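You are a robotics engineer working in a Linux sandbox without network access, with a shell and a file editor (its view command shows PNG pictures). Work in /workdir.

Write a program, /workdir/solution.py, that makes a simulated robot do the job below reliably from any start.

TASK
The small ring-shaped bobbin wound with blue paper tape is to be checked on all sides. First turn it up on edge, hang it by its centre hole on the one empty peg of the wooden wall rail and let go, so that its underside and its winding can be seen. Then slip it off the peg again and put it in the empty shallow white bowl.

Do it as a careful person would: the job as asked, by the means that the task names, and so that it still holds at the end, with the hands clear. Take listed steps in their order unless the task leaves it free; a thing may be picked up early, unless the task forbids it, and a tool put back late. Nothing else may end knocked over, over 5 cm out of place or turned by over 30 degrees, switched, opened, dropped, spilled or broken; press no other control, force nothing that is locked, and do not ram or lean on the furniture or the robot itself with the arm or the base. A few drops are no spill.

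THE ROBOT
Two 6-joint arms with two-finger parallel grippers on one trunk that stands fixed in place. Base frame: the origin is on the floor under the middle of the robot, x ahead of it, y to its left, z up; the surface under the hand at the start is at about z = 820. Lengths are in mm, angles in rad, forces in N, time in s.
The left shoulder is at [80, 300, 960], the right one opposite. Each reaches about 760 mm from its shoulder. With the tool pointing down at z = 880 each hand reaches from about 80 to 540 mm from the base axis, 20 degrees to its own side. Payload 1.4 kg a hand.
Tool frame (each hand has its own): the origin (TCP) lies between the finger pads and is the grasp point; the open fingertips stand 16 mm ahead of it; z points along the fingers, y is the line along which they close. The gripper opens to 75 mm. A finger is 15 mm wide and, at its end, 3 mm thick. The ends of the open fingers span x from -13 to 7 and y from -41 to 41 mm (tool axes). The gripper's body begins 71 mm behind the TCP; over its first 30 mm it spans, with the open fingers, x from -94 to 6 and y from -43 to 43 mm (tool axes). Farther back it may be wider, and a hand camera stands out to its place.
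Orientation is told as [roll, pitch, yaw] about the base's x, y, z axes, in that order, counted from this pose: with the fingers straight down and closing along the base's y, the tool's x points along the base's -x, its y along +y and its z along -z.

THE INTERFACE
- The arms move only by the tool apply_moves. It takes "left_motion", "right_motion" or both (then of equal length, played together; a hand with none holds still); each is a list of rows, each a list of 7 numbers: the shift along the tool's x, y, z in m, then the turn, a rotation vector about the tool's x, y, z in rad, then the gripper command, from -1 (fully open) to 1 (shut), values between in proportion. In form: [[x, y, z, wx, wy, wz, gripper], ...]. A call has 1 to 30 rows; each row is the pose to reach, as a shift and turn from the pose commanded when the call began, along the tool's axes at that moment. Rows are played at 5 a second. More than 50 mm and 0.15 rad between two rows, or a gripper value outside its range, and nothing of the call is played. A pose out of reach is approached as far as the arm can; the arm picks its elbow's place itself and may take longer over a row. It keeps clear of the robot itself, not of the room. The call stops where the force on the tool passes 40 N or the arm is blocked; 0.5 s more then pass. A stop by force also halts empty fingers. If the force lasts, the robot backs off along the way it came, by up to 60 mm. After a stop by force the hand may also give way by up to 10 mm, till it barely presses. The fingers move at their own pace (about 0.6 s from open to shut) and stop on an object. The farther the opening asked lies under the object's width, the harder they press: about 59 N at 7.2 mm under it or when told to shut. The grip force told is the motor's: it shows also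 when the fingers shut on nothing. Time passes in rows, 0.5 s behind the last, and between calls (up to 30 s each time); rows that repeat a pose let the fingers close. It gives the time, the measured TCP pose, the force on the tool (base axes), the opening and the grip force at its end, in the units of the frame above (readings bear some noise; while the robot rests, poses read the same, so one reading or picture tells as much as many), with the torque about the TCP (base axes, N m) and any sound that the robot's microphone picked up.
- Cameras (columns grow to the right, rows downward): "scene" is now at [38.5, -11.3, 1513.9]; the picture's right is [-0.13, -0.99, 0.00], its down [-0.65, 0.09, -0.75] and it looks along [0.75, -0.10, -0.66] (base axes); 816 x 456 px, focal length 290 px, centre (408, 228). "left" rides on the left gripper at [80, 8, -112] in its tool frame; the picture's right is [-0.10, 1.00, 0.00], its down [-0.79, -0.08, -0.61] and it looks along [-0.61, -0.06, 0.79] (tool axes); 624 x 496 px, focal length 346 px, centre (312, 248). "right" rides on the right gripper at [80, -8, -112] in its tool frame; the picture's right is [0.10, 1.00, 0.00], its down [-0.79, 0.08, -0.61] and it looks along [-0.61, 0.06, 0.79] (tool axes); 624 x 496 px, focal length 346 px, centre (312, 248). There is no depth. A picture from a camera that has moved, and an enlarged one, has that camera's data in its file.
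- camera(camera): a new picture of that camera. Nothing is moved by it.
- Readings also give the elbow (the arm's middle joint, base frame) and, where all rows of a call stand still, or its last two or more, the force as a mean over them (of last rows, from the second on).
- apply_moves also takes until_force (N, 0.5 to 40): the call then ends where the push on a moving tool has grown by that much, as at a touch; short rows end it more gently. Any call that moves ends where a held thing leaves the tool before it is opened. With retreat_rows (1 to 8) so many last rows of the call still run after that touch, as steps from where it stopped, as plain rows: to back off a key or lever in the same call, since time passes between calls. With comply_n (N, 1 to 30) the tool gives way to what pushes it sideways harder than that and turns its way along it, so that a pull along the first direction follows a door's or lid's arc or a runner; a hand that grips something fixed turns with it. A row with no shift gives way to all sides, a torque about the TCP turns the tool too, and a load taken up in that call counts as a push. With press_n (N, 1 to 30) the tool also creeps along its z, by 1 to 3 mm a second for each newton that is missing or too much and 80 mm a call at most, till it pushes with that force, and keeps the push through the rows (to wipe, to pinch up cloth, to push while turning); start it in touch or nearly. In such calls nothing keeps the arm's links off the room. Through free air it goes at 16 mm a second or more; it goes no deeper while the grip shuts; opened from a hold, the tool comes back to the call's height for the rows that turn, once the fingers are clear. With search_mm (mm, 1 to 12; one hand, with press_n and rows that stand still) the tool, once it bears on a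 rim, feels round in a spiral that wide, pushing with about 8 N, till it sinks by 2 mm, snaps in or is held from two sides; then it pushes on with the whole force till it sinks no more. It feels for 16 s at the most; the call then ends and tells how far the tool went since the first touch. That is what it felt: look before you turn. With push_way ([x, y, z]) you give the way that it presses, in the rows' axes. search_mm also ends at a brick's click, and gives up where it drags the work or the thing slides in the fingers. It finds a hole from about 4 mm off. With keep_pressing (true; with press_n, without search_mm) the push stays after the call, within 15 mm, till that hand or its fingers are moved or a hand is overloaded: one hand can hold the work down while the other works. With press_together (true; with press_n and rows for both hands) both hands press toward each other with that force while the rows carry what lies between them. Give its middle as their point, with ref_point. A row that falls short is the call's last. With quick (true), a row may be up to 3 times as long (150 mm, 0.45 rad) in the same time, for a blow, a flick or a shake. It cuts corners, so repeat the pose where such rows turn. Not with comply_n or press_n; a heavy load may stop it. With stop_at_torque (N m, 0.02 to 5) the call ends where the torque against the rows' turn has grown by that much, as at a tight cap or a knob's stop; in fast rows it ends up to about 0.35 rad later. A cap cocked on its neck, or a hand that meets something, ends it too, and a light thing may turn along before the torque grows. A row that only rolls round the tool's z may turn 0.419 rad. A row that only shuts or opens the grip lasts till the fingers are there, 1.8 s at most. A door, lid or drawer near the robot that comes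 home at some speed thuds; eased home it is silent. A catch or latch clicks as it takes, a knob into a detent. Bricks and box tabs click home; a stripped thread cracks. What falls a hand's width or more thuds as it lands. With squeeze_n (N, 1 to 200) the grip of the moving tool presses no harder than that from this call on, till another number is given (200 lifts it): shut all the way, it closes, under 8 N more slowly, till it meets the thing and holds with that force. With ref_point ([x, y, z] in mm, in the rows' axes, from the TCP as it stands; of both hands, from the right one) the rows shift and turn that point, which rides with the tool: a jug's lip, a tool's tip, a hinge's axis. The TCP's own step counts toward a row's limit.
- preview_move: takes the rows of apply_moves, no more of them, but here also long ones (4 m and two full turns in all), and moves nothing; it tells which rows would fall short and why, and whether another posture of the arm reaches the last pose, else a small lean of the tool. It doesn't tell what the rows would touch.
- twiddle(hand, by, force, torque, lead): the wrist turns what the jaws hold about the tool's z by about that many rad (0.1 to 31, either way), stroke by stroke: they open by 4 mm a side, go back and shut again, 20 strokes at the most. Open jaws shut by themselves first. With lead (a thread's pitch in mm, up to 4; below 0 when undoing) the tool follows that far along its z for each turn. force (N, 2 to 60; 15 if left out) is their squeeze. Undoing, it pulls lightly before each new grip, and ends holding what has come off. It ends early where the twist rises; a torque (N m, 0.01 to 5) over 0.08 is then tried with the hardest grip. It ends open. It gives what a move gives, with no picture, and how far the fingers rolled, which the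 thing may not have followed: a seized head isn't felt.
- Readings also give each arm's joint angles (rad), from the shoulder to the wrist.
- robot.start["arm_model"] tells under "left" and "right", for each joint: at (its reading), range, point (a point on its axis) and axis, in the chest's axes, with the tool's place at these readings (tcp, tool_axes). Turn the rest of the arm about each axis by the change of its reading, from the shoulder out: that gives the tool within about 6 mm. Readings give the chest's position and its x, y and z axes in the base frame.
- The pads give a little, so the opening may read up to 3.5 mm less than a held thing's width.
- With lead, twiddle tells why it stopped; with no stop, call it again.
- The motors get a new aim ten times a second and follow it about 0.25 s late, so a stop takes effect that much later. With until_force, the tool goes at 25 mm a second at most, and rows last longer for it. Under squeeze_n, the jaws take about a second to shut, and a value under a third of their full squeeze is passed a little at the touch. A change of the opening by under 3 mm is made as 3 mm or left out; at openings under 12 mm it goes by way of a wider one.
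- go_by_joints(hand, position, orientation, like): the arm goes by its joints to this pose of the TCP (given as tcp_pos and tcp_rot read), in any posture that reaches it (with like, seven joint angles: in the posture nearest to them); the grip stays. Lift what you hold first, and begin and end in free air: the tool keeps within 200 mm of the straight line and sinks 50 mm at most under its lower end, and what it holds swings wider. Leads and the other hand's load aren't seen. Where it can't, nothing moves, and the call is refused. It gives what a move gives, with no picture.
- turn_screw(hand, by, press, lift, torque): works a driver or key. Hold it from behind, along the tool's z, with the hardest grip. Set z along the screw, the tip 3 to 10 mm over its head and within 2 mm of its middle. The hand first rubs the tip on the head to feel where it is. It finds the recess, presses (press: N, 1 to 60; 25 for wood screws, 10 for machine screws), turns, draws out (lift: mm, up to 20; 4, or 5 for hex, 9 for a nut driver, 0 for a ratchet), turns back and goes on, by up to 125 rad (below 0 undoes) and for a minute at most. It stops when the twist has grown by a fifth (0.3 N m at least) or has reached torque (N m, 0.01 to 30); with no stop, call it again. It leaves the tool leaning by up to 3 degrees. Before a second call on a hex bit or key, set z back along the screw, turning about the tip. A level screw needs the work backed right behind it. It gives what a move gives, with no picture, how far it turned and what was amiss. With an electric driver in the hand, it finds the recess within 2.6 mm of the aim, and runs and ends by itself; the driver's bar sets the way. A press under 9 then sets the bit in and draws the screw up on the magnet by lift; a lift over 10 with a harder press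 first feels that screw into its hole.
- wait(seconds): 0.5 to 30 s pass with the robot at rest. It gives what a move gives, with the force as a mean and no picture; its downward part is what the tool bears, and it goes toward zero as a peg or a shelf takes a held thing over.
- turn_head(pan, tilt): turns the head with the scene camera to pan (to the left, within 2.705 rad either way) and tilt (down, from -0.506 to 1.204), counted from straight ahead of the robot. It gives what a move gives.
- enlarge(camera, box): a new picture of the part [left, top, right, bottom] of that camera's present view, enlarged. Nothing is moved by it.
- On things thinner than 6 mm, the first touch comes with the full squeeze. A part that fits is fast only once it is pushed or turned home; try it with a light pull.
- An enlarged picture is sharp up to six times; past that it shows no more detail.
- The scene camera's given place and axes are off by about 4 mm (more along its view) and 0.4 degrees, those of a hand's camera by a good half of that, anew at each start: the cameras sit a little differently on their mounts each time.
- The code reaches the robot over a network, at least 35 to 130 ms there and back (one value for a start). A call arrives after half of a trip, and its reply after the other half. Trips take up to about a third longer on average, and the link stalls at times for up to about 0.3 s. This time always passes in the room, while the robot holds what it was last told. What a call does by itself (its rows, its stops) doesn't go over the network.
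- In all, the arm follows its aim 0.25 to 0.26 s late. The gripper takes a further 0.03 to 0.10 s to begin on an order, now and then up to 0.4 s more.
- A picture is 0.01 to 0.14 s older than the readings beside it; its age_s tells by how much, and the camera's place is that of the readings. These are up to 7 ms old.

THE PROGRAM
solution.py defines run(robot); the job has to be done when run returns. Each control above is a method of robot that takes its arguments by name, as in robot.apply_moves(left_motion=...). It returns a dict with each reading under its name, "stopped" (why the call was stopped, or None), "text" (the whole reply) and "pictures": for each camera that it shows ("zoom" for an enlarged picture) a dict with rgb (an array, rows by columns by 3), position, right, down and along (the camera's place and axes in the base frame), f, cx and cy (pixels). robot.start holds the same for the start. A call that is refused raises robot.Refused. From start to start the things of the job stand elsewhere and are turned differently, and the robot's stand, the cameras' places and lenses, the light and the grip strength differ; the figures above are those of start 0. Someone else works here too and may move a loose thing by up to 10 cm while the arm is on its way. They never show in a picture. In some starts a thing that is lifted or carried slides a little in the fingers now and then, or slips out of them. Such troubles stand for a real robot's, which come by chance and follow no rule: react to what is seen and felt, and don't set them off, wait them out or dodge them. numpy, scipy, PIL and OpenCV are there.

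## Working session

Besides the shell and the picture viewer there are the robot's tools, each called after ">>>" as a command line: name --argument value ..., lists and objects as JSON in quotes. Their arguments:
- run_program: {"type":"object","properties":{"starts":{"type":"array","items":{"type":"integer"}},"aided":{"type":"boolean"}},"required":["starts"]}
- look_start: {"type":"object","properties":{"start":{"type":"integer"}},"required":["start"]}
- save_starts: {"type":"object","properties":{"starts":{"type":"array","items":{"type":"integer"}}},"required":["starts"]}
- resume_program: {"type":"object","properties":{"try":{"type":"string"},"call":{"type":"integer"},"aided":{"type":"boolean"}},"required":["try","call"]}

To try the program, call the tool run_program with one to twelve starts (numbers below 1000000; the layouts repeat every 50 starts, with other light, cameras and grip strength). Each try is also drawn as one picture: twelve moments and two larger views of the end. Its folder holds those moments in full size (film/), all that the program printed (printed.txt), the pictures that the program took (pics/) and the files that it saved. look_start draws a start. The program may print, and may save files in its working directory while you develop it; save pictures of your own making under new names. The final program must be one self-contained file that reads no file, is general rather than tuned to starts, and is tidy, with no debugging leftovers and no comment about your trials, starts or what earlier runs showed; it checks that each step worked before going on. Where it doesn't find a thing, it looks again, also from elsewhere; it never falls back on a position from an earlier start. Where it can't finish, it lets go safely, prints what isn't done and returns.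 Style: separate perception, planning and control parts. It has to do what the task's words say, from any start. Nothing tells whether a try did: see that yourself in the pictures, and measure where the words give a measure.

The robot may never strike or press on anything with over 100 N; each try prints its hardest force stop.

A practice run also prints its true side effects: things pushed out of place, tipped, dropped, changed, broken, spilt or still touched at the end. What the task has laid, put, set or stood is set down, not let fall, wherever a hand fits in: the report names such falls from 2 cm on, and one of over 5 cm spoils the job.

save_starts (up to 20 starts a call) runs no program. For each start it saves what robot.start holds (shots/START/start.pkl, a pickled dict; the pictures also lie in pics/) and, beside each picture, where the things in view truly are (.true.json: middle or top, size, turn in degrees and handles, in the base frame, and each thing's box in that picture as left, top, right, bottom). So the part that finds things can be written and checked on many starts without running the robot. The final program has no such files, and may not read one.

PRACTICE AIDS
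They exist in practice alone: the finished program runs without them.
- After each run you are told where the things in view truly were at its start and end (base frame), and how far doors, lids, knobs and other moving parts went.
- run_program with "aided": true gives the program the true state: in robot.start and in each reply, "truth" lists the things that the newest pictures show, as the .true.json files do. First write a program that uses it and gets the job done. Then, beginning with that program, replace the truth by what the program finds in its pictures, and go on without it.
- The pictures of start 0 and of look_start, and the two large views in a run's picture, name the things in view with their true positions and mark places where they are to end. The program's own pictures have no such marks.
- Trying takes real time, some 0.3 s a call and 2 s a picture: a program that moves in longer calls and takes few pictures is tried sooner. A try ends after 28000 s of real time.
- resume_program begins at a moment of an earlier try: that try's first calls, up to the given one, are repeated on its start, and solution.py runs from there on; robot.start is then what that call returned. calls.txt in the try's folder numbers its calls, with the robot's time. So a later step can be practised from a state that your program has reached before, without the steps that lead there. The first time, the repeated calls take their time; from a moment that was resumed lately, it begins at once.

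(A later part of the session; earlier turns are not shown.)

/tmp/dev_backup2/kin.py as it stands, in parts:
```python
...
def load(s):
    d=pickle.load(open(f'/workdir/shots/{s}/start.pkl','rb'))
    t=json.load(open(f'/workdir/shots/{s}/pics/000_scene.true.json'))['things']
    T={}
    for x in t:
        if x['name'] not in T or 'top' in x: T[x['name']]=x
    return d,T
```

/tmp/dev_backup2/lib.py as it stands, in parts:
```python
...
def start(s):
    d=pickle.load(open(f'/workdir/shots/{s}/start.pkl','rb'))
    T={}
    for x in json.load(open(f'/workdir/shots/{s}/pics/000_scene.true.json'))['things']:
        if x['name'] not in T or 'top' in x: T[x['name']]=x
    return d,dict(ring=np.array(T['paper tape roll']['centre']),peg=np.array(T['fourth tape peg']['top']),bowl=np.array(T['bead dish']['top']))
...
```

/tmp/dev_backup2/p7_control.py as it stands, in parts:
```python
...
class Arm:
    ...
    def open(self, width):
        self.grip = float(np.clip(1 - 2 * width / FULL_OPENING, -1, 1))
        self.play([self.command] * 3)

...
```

View /workdir/view/hang022.png

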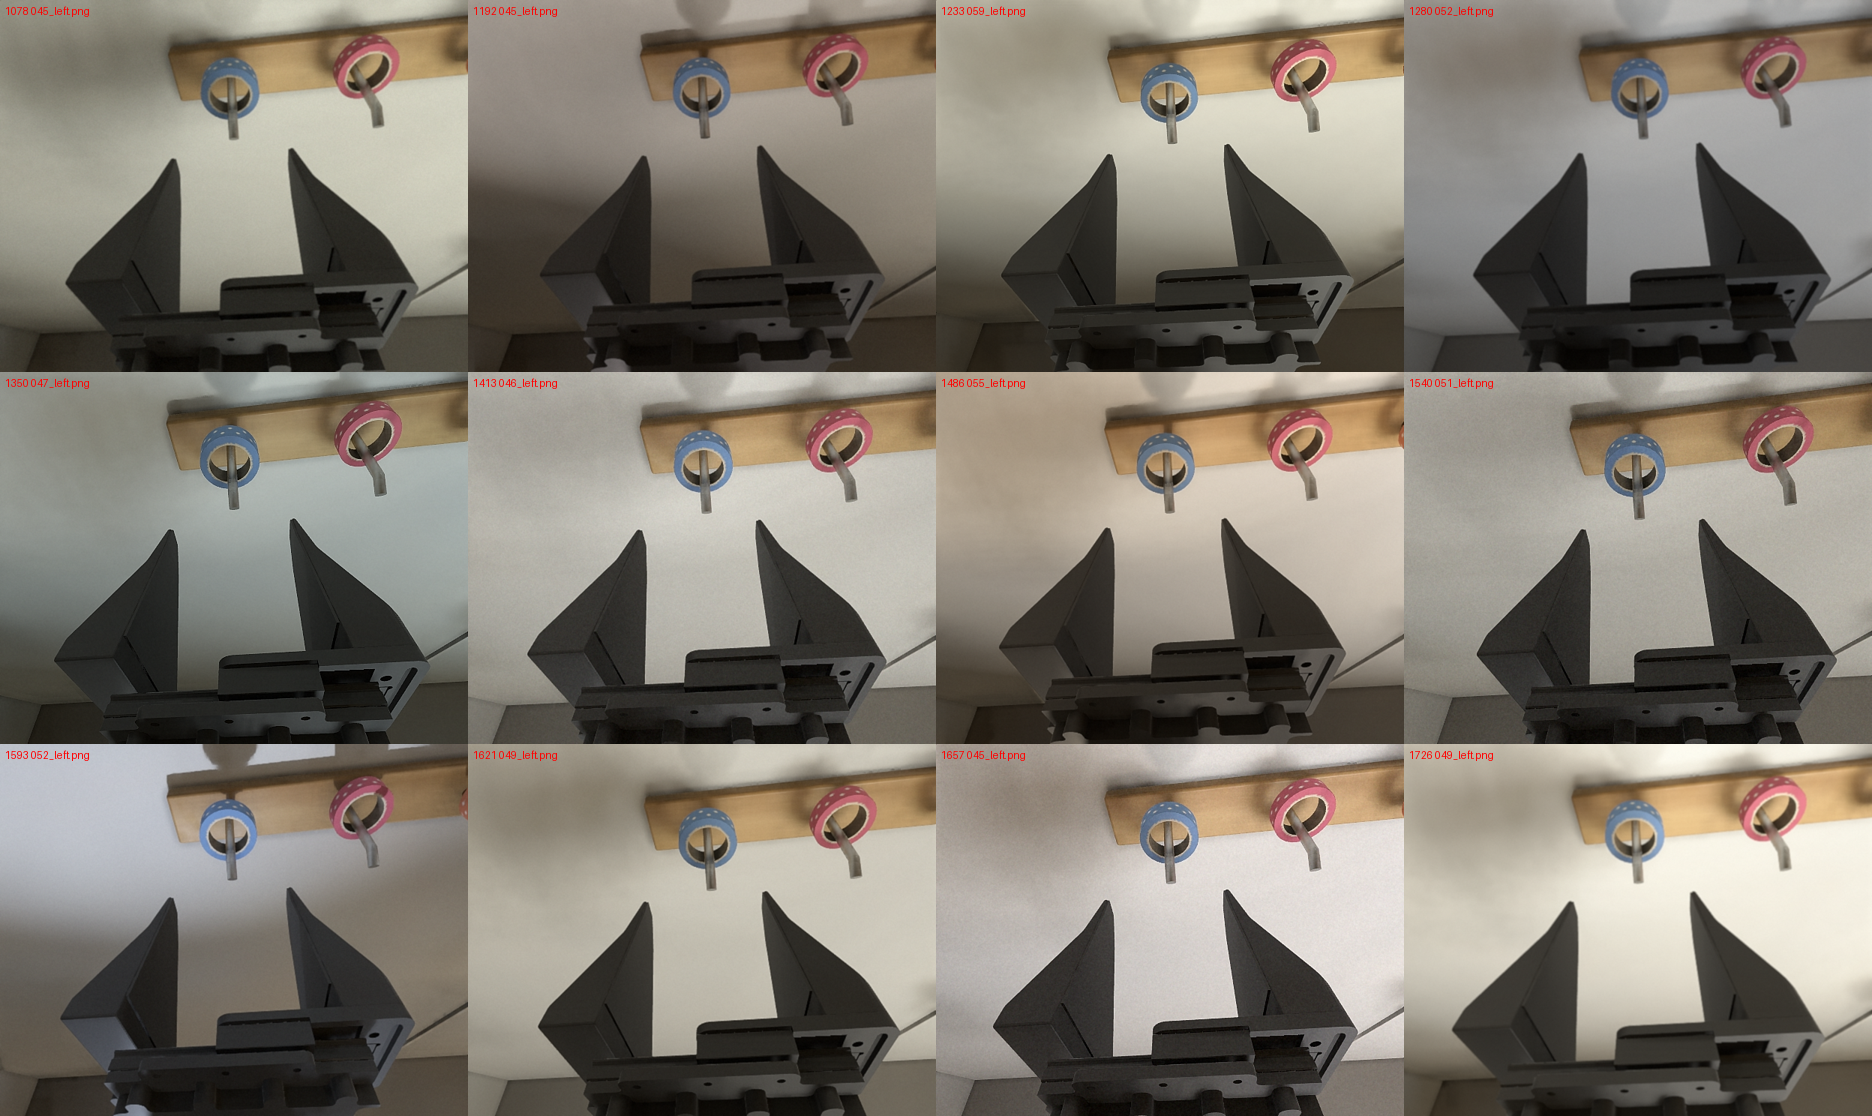

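View /workdir/view/s1192.png

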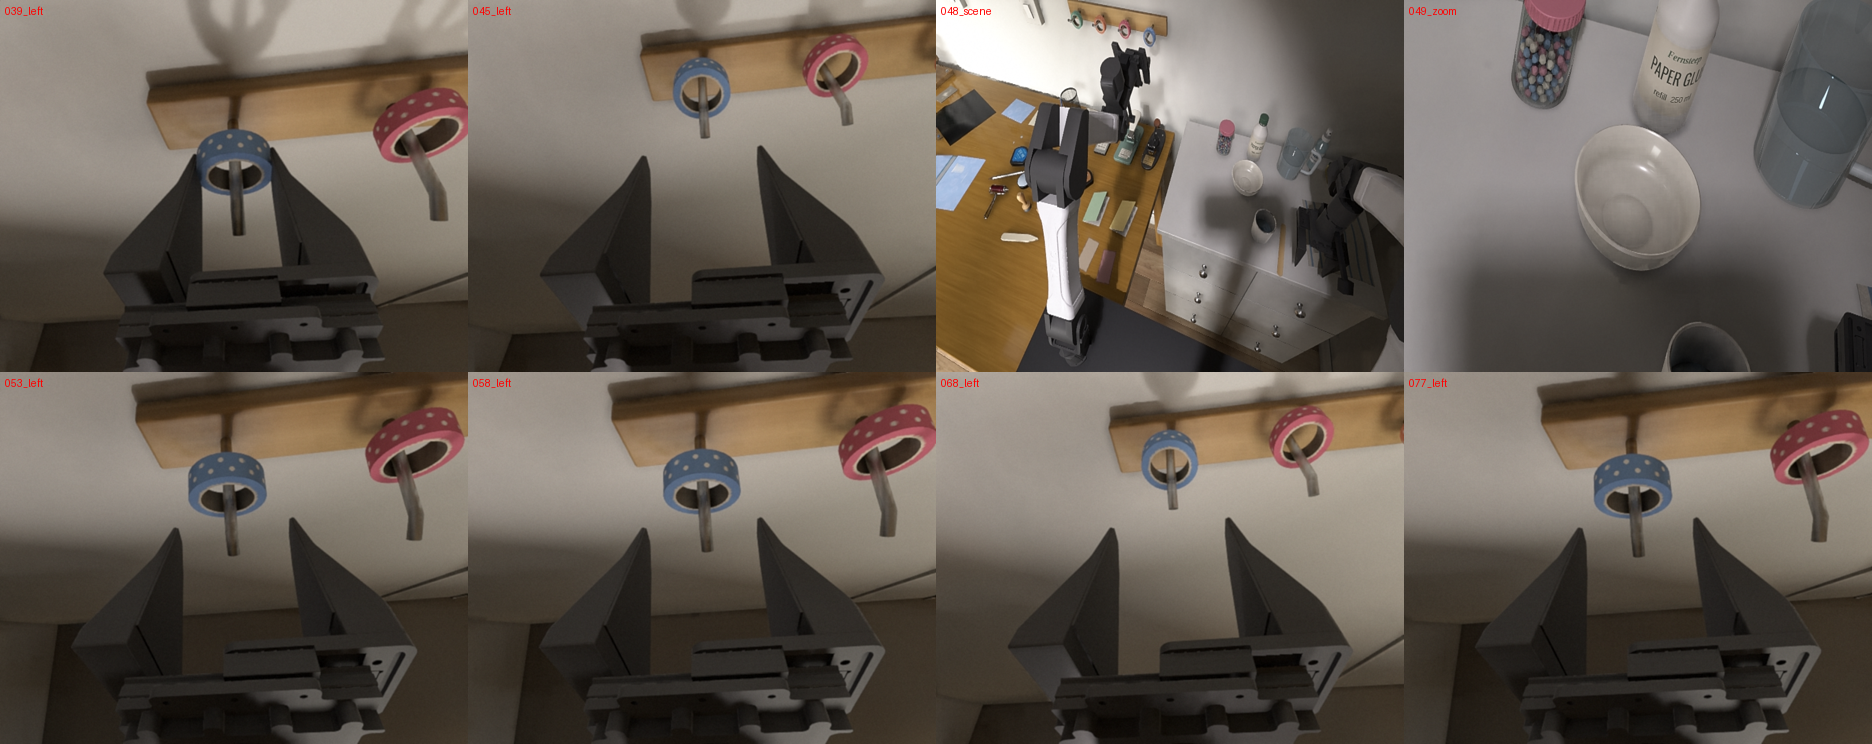

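```bash
cd /workdir; cp solution.py /tmp/final_12of12.py; cmp solution.py runs/022_start1192/solution.py && echo same
cat > solution.py <<'E'
def run(robot):
    for k, v in robot.start.items():
        if k.startswith("left") or k in ("stopped", "clock"):
            print(k, v)
    print(str(robot.start.get("text"))[:600])
E
python3 - <<'E'
import json
for n in ['053_left','058_left','077_left','080_left','084_left','089_left']:
    print(n, json.load(open(f'/workdir/runs/022_start1192/pics/{n}.json')))
E
```

```text
same
053_left {'position': [698.8, 354.8, 974.0], 'right': [-0.0494, 0.9956, 0.0807], 'down': [-0.9604, -0.0695, 0.2696], 'along': [0.2741, -0.0641, 0.9596], 'f': 346.5, 'cx': 312.0, 'cy': 248.0, 'age_s': 0.037}
058_left {'position': [695.8, 353.4, 974.0], 'right': [-0.0455, 0.9949, 0.0904], 'down': [-0.9601, -0.0685, 0.2712], 'along': [0.276, -0.0744, 0.9583], 'f': 346.5, 'cx': 312.0, 'cy': 248.0, 'age_s': 0.015}
077_left {'position': [700.1, 354.2, 973.0], 'right': [-0.049, 0.9956, 0.0804], 'down': [-0.961, -0.069, 0.2678], 'along': [0.2722, -0.0641, 0.9601], 'f': 346.5, 'cx': 312.0, 'cy': 248.0, 'age_s': 0.022}
080_left {'position': [697.1, 353.1, 969.0], 'right': [-0.0419, 0.9953, 0.0872], 'down': [-0.9621, -0.0638, 0.265], 'along': [0.2693, -0.0728, 0.9603], 'f': 346.5, 'cx': 312.0, 'cy': 248.0, 'age_s': 0.021}
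084_left {'position': [734.3, 353.0, 972.4], 'right': [-0.0442, 0.9953, 0.0859], 'down': [-0.9674, -0.0642, 0.245], 'along': [0.2493, -0.0723, 0.9657], 'f': 346.5, 'cx': 312.0, 'cy': 248.0, 'age_s': 0.014}
089_left {'position': [735.8, 352.5, 983.5], 'right': [-0.0426, 0.9953, 0.0879], 'down': [-0.9677, -0.063, 0.2439], 'along': [0.2483, -0.0747, 0.9657], 'f': 346.5, 'cx': 312.0, 'cy': 248.0, 'age_s': 0.032}
```

>>> resume_program --try "022_start1192" --call 49

```text
start 1192: the program ran to its end; ended at 73 s after 0 calls; force stops 0; side effects: none; picture: runs/023_start1192/film.png
truly, at the start (base frame, mm): paper tape roll middle [437.0, 88.0, 827.0], turned -140.0 degrees; fourth tape peg top [800.0, 345.0, 1119.0], turned -90.0 degrees; bead dish top [622.0, -105.0, 827.0], turned -79.0 degrees; stirring stick middle [457.0, -245.0, 821.0], turned -6.0 degrees; yellow card leaf middle [415.0, 353.0, 764.0], turned to 158.0 degrees (shut 180.0, open 0.0); folded card middle [415.0, 350.0, 750.0], turned -95.0 degrees; paint cup middle [477.0, -170.0, 851.0], turned -90.0 degrees; card tag middle [260.0, 350.0, 750.0], turned -81.0 degrees; cotton rag middle [543.0, -427.0, 821.0], its own corners [[436.0, -330.0, 821.0], [444.0, -528.0, 821.0], [643.0, -520.0, 821.0], [635.0, -323.0, 821.0]], 100% lying open; green card leaf middle [410.0, 478.0, 764.0], turned to 158.0 degrees (shut 180.0, open 0.0); folded card middle [410.0, 475.0, 750.0], turned -87.0 degrees; card tag middle [270.0, 435.0, 750.0], turned -94.0 degrees; top right craft chest drawer middle [542.0, -359.0, 661.0], slid to 0.0 (shut 0.0, open 343.0); card tag middle [265.0, 515.0, 750.0], turned -84.0 degrees; bead dish middle [622.0, -105.0, 842.0], turned -79.0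 degrees; ink pad lid middle [485.0, 585.0, 762.0], turned -78.0 degrees
truly, at the end (base frame, mm): paper tape roll middle [788.0, 345.0, 1103.0], turned -90.0 degrees; fourth tape peg top [800.0, 345.0, 1119.0], turned -90.0 degrees; bead dish top [622.0, -105.0, 827.0], turned -79.0 degrees; stirring stick middle [457.0, -245.0, 821.0], turned -6.0 degrees; paper tape roll middle [803.0, 455.0, 1104.0], turned -90.0 degrees; paint cup middle [477.0, -170.0, 851.0], turned -90.0 degrees; cotton rag middle [543.0, -427.0, 821.0], its own corners [[436.0, -330.0, 821.0], [444.0, -528.0, 821.0], [643.0, -520.0, 821.0], [635.0, -323.0, 821.0]], 100% lying open; paper tape roll middle [803.0, 565.0, 1104.0], turned -90.0 degrees; top right craft chest drawer middle [542.0, -359.0, 661.0], slid to 0.0 (shut 0.0, open 343.0); seal embosser lever middle [741.0, 323.0, 819.0], turned to -0.0 degrees (shut 0.0, open 24.0); bead dish middle [622.0, -105.0, 842.0], turned -79.0 degrees; paper tape roll middle [803.0, 675.0, 1104.0], turned -90.0 degrees; water jug middle [723.0, -289.0, 883.0], turned 70.0 degrees; seal embosser middle [715.0, 324.0, 776.0], turned -93.0 degrees; corner rounder middle [705.0, 450.0, 776.0], turned -91.0 degrees; tag hole punch lever middle [757.0, 577.0, 821.0], turned to -0.0 degrees (shut 0.0, open 24.0)
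truly, parts that move: yellow card leaf turns from 180 (shut) to 0 (open) degrees: 158 at the start, 158 to 158 on the way, 158 at the end; green card leaf turns from 180 (shut) to 0 (open) degrees: 158 at the start, 158 to 158 on the way, 158 at the end; top right craft chest drawer slides from 0 (shut) to 343 (open) mm: 0 at the start, 0 to 0 on the way, 0 at the end; top left craft chest drawer slides from 0 (shut) to 343 (open) mm: 0 at the start, 0 to 0 on the way, 0 at the end; seal embosser lever turns from 0 (shut) to 24 (open) degrees: -0 at the start, -0 to -0 on the way, -0 at the end; tag hole punch lever turns from 0 (shut) to 24 (open) degrees: -0 at the start, -0 to -0 on the way, -0 at the end
stopped None
clock 73.0
left_tcp_pos [774.4, 344.3, 1106.6]
left_tcp_rot [3.128, -0.944, 3.141]
left_ft_force [-6.3, -0.4, 1.2]
left_moment [-0.04, -0.04, -0.01]
left_grip_width 63.7
left_grasp_force 0.0
left_joint angles [-0.084, 1.107, 0.0, 1.016, -1.182, 1.489, 0.049]
left_elbow [315.1, 320.9, 1078.1]
left joints allow a turn about the tool's z of [1.92, -1.92]
clock: 73.0
left_tcp_pos: [774.4, 344.3, 1106.6]
left_tcp_rot: [3.128, -0.944, 3.141]
left_ft_force: [-6.3, -0.4, 1.2]
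left_moment: [-0.04, -0.04, -0.01]
left_grip_width: 63.7
left_grasp_force: 0.0
left_joint angles: [-0.084, 1.107, 0.0, 1.016, -1.182, 1.489, 0.049]
left_elbow: [315.1, 320.9, 1078.1]
right_tcp_pos: [397.6, -303.3, 884.3]
right_tcp_rot: [-0.007, -0.002, 0.0]
right_ft_force: [-0.4, 0.9, -0.3]
right_moment: [0.0, 0.01, 0.01]
right_grip_width: 74.9
right_grasp_force: 0.0
right_joint angles: [-0.005, 0.468, 0.0, 1.628, 1.044, 1.578, -0.005]
right_elbow: [198.9, -301.0, 1196.0]
left
```

>>> resume_program --try "022_start1192" --call 50

```text
start 1192: the program ran to its end; ended at 74 s after 0 calls; force stops 0; side effects: none; picture: runs/024_start1192/film.png
truly, at the start (base frame, mm): paper tape roll middle [437.0, 88.0, 827.0], turned -140.0 degrees; fourth tape peg top [800.0, 345.0, 1119.0], turned -90.0 degrees; bead dish top [622.0, -105.0, 827.0], turned -79.0 degrees; stirring stick middle [457.0, -245.0, 821.0], turned -6.0 degrees; yellow card leaf middle [415.0, 353.0, 764.0], turned to 158.0 degrees (shut 180.0, open 0.0); folded card middle [415.0, 350.0, 750.0], turned -95.0 degrees; paint cup middle [477.0, -170.0, 851.0], turned -90.0 degrees; card tag middle [260.0, 350.0, 750.0], turned -81.0 degrees; cotton rag middle [543.0, -427.0, 821.0], its own corners [[436.0, -330.0, 821.0], [444.0, -528.0, 821.0], [643.0, -520.0, 821.0], [635.0, -323.0, 821.0]], 100% lying open; green card leaf middle [410.0, 478.0, 764.0], turned to 158.0 degrees (shut 180.0, open 0.0); folded card middle [410.0, 475.0, 750.0], turned -87.0 degrees; card tag middle [270.0, 435.0, 750.0], turned -94.0 degrees; top right craft chest drawer middle [542.0, -359.0, 661.0], slid to 0.0 (shut 0.0, open 343.0); card tag middle [265.0, 515.0, 750.0], turned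 -84.0 degrees; bead dish middle [622.0, -105.0, 842.0], turned -79.0 degrees; ink pad lid middle [485.0, 585.0, 762.0], turned -78.0 degrees
truly, at the end (base frame, mm): paper tape roll middle [788.0, 345.0, 1103.0], turned -90.0 degrees; fourth tape peg top [800.0, 345.0, 1119.0], turned -90.0 degrees; bead dish top [622.0, -105.0, 827.0], turned -79.0 degrees; stirring stick middle [457.0, -245.0, 821.0], turned -6.0 degrees; paper tape roll middle [803.0, 455.0, 1104.0], turned -90.0 degrees; paint cup middle [477.0, -170.0, 851.0], turned -90.0 degrees; cotton rag middle [543.0, -427.0, 821.0], its own corners [[436.0, -330.0, 821.0], [444.0, -528.0, 821.0], [643.0, -520.0, 821.0], [635.0, -323.0, 821.0]], 100% lying open; paper tape roll middle [803.0, 565.0, 1104.0], turned -90.0 degrees; top right craft chest drawer middle [542.0, -359.0, 661.0], slid to 0.0 (shut 0.0, open 343.0); seal embosser lever middle [741.0, 323.0, 819.0], turned to -0.0 degrees (shut 0.0, open 24.0); bead dish middle [622.0, -105.0, 842.0], turned -79.0 degrees; water jug middle [723.0, -289.0, 883.0], turned 70.0 degrees; paper tape roll middle [803.0, 675.0, 1104.0], turned -90.0 degrees; seal embosser middle [715.0, 324.0, 776.0], turned -93.0 degrees; corner rounder middle [705.0, 450.0, 776.0], turned -91.0 degrees; tag hole punch lever middle [757.0, 577.0, 821.0], turned to -0.0 degrees (shut 0.0, open 24.0)
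truly, parts that move: yellow card leaf turns from 180 (shut) to 0 (open) degrees: 158 at the start, 158 to 158 on the way, 158 at the end; green card leaf turns from 180 (shut) to 0 (open) degrees: 158 at the start, 158 to 158 on the way, 158 at the end; top right craft chest drawer slides from 0 (shut) to 343 (open) mm: 0 at the start, 0 to 0 on the way, 0 at the end; seal embosser lever turns from 0 (shut) to 24 (open) degrees: -0 at the start, -0 to -0 on the way, -0 at the end; corner rounder lever turns from 0 (shut) to 24 (open) degrees: -0 at the start, -0 to -0 on the way, -0 at the end; tag hole punch lever turns from 0 (shut) to 24 (open) degrees: -0 at the start, -0 to -0 on the way, -0 at the end
stopped None
clock 74.1
left_tcp_pos [775.8, 343.7, 1102.4]
left_tcp_rot [3.126, -0.949, -3.138]
left_ft_force [3.1, 0.3, 1.4]
left_moment [-0.03, -0.02, 0.0]
left_grip_width 63.7
left_grasp_force 0.0
left_joint angles [-0.082, 1.115, 0.0, 1.012, -1.178, 1.492, 0.045]
left_elbow [316.1, 320.9, 1076.1]
left joints allow a turn about the tool's z of [1.92, -1.92]
clock: 74.1
left_tcp_pos: [775.8, 343.7, 1102.4]
left_tcp_rot: [3.126, -0.949, -3.138]
left_ft_force: [3.1, 0.3, 1.4]
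left_moment: [-0.03, -0.02, 0.0]
left_grip_width: 63.7
left_grasp_force: 0.0
left_joint angles: [-0.082, 1.115, 0.0, 1.012, -1.178, 1.492, 0.045]
left_elbow: [316.1, 320.9, 1076.1]
right_tcp_pos: [397.6, -303.3, 884.3]
right_tcp_rot: [-0.007, -0.002, 0.0]
right_ft_force: [-0.4, 0.9, -0.3]
right_moment: [0.0, 0.01, 0.01]
right_grip_width: 74.9
right_grasp_force: 0.0
right_joint angles: [-0.005, 0.468, 0.0, 1.628, 1.044, 1.578, -0.005]
right_elbow: [198.9, -301.0, 1196.0]
left jo
```

>>> resume_program --try "022_start1192" --call 51

```text
start 1192: the program ran to its end; ended at 75 s after 0 calls; force stops 0; side effects: none; picture: runs/025_start1192/film.png
truly, at the start (base frame, mm): paper tape roll middle [437.0, 88.0, 827.0], turned -140.0 degrees; fourth tape peg top [800.0, 345.0, 1119.0], turned -90.0 degrees; bead dish top [622.0, -105.0, 827.0], turned -79.0 degrees; stirring stick middle [457.0, -245.0, 821.0], turned -6.0 degrees; yellow card leaf middle [415.0, 353.0, 764.0], turned to 158.0 degrees (shut 180.0, open 0.0); folded card middle [415.0, 350.0, 750.0], turned -95.0 degrees; paint cup middle [477.0, -170.0, 851.0], turned -90.0 degrees; card tag middle [260.0, 350.0, 750.0], turned -81.0 degrees; cotton rag middle [543.0, -427.0, 821.0], its own corners [[436.0, -330.0, 821.0], [444.0, -528.0, 821.0], [643.0, -520.0, 821.0], [635.0, -323.0, 821.0]], 100% lying open; green card leaf middle [410.0, 478.0, 764.0], turned to 158.0 degrees (shut 180.0, open 0.0); folded card middle [410.0, 475.0, 750.0], turned -87.0 degrees; card tag middle [270.0, 435.0, 750.0], turned -94.0 degrees; top right craft chest drawer middle [542.0, -359.0, 661.0], slid to 0.0 (shut 0.0, open 343.0); card tag middle [265.0, 515.0, 750.0], turned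 -84.0 degrees; bead dish middle [622.0, -105.0, 842.0], turned -79.0 degrees; ink pad lid middle [485.0, 585.0, 762.0], turned -78.0 degrees
truly, at the end (base frame, mm): paper tape roll middle [788.0, 345.0, 1103.0], turned -90.0 degrees; fourth tape peg top [800.0, 345.0, 1119.0], turned -90.0 degrees; bead dish top [622.0, -105.0, 827.0], turned -79.0 degrees; stirring stick middle [457.0, -245.0, 821.0], turned -6.0 degrees; paper tape roll middle [803.0, 455.0, 1104.0], turned -90.0 degrees; paint cup middle [477.0, -170.0, 851.0], turned -90.0 degrees; cotton rag middle [543.0, -427.0, 821.0], its own corners [[436.0, -330.0, 821.0], [444.0, -528.0, 821.0], [643.0, -520.0, 821.0], [635.0, -323.0, 821.0]], 100% lying open; paper tape roll middle [803.0, 565.0, 1104.0], turned -90.0 degrees; top right craft chest drawer middle [542.0, -359.0, 661.0], slid to 0.0 (shut 0.0, open 343.0); seal embosser lever middle [741.0, 323.0, 819.0], turned to -0.0 degrees (shut 0.0, open 24.0); bead dish middle [622.0, -105.0, 842.0], turned -79.0 degrees; water jug middle [723.0, -289.0, 883.0], turned 70.0 degrees; paper tape roll middle [803.0, 675.0, 1104.0], turned -90.0 degrees; seal embosser middle [715.0, 324.0, 776.0], turned -93.0 degrees; corner rounder middle [705.0, 450.0, 776.0], turned -91.0 degrees; tag hole punch lever middle [757.0, 577.0, 821.0], turned to -0.0 degrees (shut 0.0, open 24.0)
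truly, parts that move: yellow card leaf turns from 180 (shut) to 0 (open) degrees: 158 at the start, 158 to 158 on the way, 158 at the end; green card leaf turns from 180 (shut) to 0 (open) degrees: 158 at the start, 158 to 158 on the way, 158 at the end; top right craft chest drawer slides from 0 (shut) to 343 (open) mm: 0 at the start, 0 to 0 on the way, 0 at the end; seal embosser lever turns from 0 (shut) to 24 (open) degrees: -0 at the start, -0 to -0 on the way, -0 at the end; corner rounder lever turns from 0 (shut) to 24 (open) degrees: -0 at the start, -0 to -0 on the way, -0 at the end; tag hole punch lever turns from 0 (shut) to 24 (open) degrees: -0 at the start, -0 to -0 on the way, -0 at the end
stopped None
clock 75.3
left_tcp_pos [775.9, 346.3, 1095.4]
left_tcp_rot [3.124, -0.965, -3.131]
left_ft_force [4.2, 0.3, -1.5]
left_moment [-0.04, 0.04, -0.02]
left_grip_width 63.7
left_grasp_force 0.0
left_joint angles [-0.086, 1.114, 0.0, 1.03, -1.18, 1.492, 0.042]
left_elbow [316.1, 321.9, 1077.1]
left joints allow a turn about the tool's z of [1.92, -1.92]
clock: 75.3
left_tcp_pos: [775.9, 346.3, 1095.4]
left_tcp_rot: [3.124, -0.965, -3.131]
left_ft_force: [4.2, 0.3, -1.5]
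left_moment: [-0.04, 0.04, -0.02]
left_grip_width: 63.7
left_grasp_force: 0.0
left_joint angles: [-0.086, 1.114, 0.0, 1.03, -1.18, 1.492, 0.042]
left_elbow: [316.1, 321.9, 1077.1]
right_tcp_pos: [397.6, -303.3, 884.3]
right_tcp_rot: [-0.007, -0.002, 0.0]
right_ft_force: [-0.4, 0.9, -0.3]
right_moment: [0.0, 0.01, 0.01]
right_grip_width: 74.9
right_grasp_force: 0.0
right_joint angles: [-0.005, 0.468, 0.0, 1.628, 1.044, 1.578, -0.005]
right_elbow: [198.9, -301.0, 1196.0]
left jo
```

```bash
cd /workdir; cp /tmp/final_12of12.py solution.py; cmp solution.py runs/022_start1192/solution.py && echo restored
```

```text
restored
```

```bash
cd /workdir; for d in runs/022_start*; do cmp solution.py $d/solution.py || echo differs $d; done; python3 -m py_compile solution.py && echo compiles; python3 -m pyflakes solution.py 2>&1 | head -3; grep -n -i -E "trial|tried|debug|todo|truth|pickle|imwrite|\.save\(|print\(" solution.py; sed -n 1,22p solution.py
```

```text
compiles
python3.13: No module named pyflakes
1422:                print("Done: the bobbin has hung on the peg and now lies in the bowl.")
1425:            print(f"Setback: {trouble}.")
1432:        print(f"Not done: the hand is not clear, as {trouble}.")
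1434:        print("Not done: the bobbin has not hung on the peg.")
1435:    print("Not done: the bobbin was not seen to lie in the bowl.")
"""Hang the blue tape bobbin on the rail's empty peg, let go, then put it in the white bowl.

The left hand does the work. The head camera finds the things; the hand camera then measures
each of them against the fingers, because the arm's readings are some millimetres and degrees
off. Lengths are in mm and angles in rad, in the robot's base frame unless said otherwise.
"""
from copy import copy
from dataclasses import dataclass
from functools import cached_property
from itertools import chain, cycle, product

import cv2
import numpy as np
from scipy.ndimage import map_coordinates
from scipy.spatial.transform import Rotation

# ======================================================================================
# Geometry
# ======================================================================================

X, Y, Z = np.eye(3)
DEG = np.pi / 180
```

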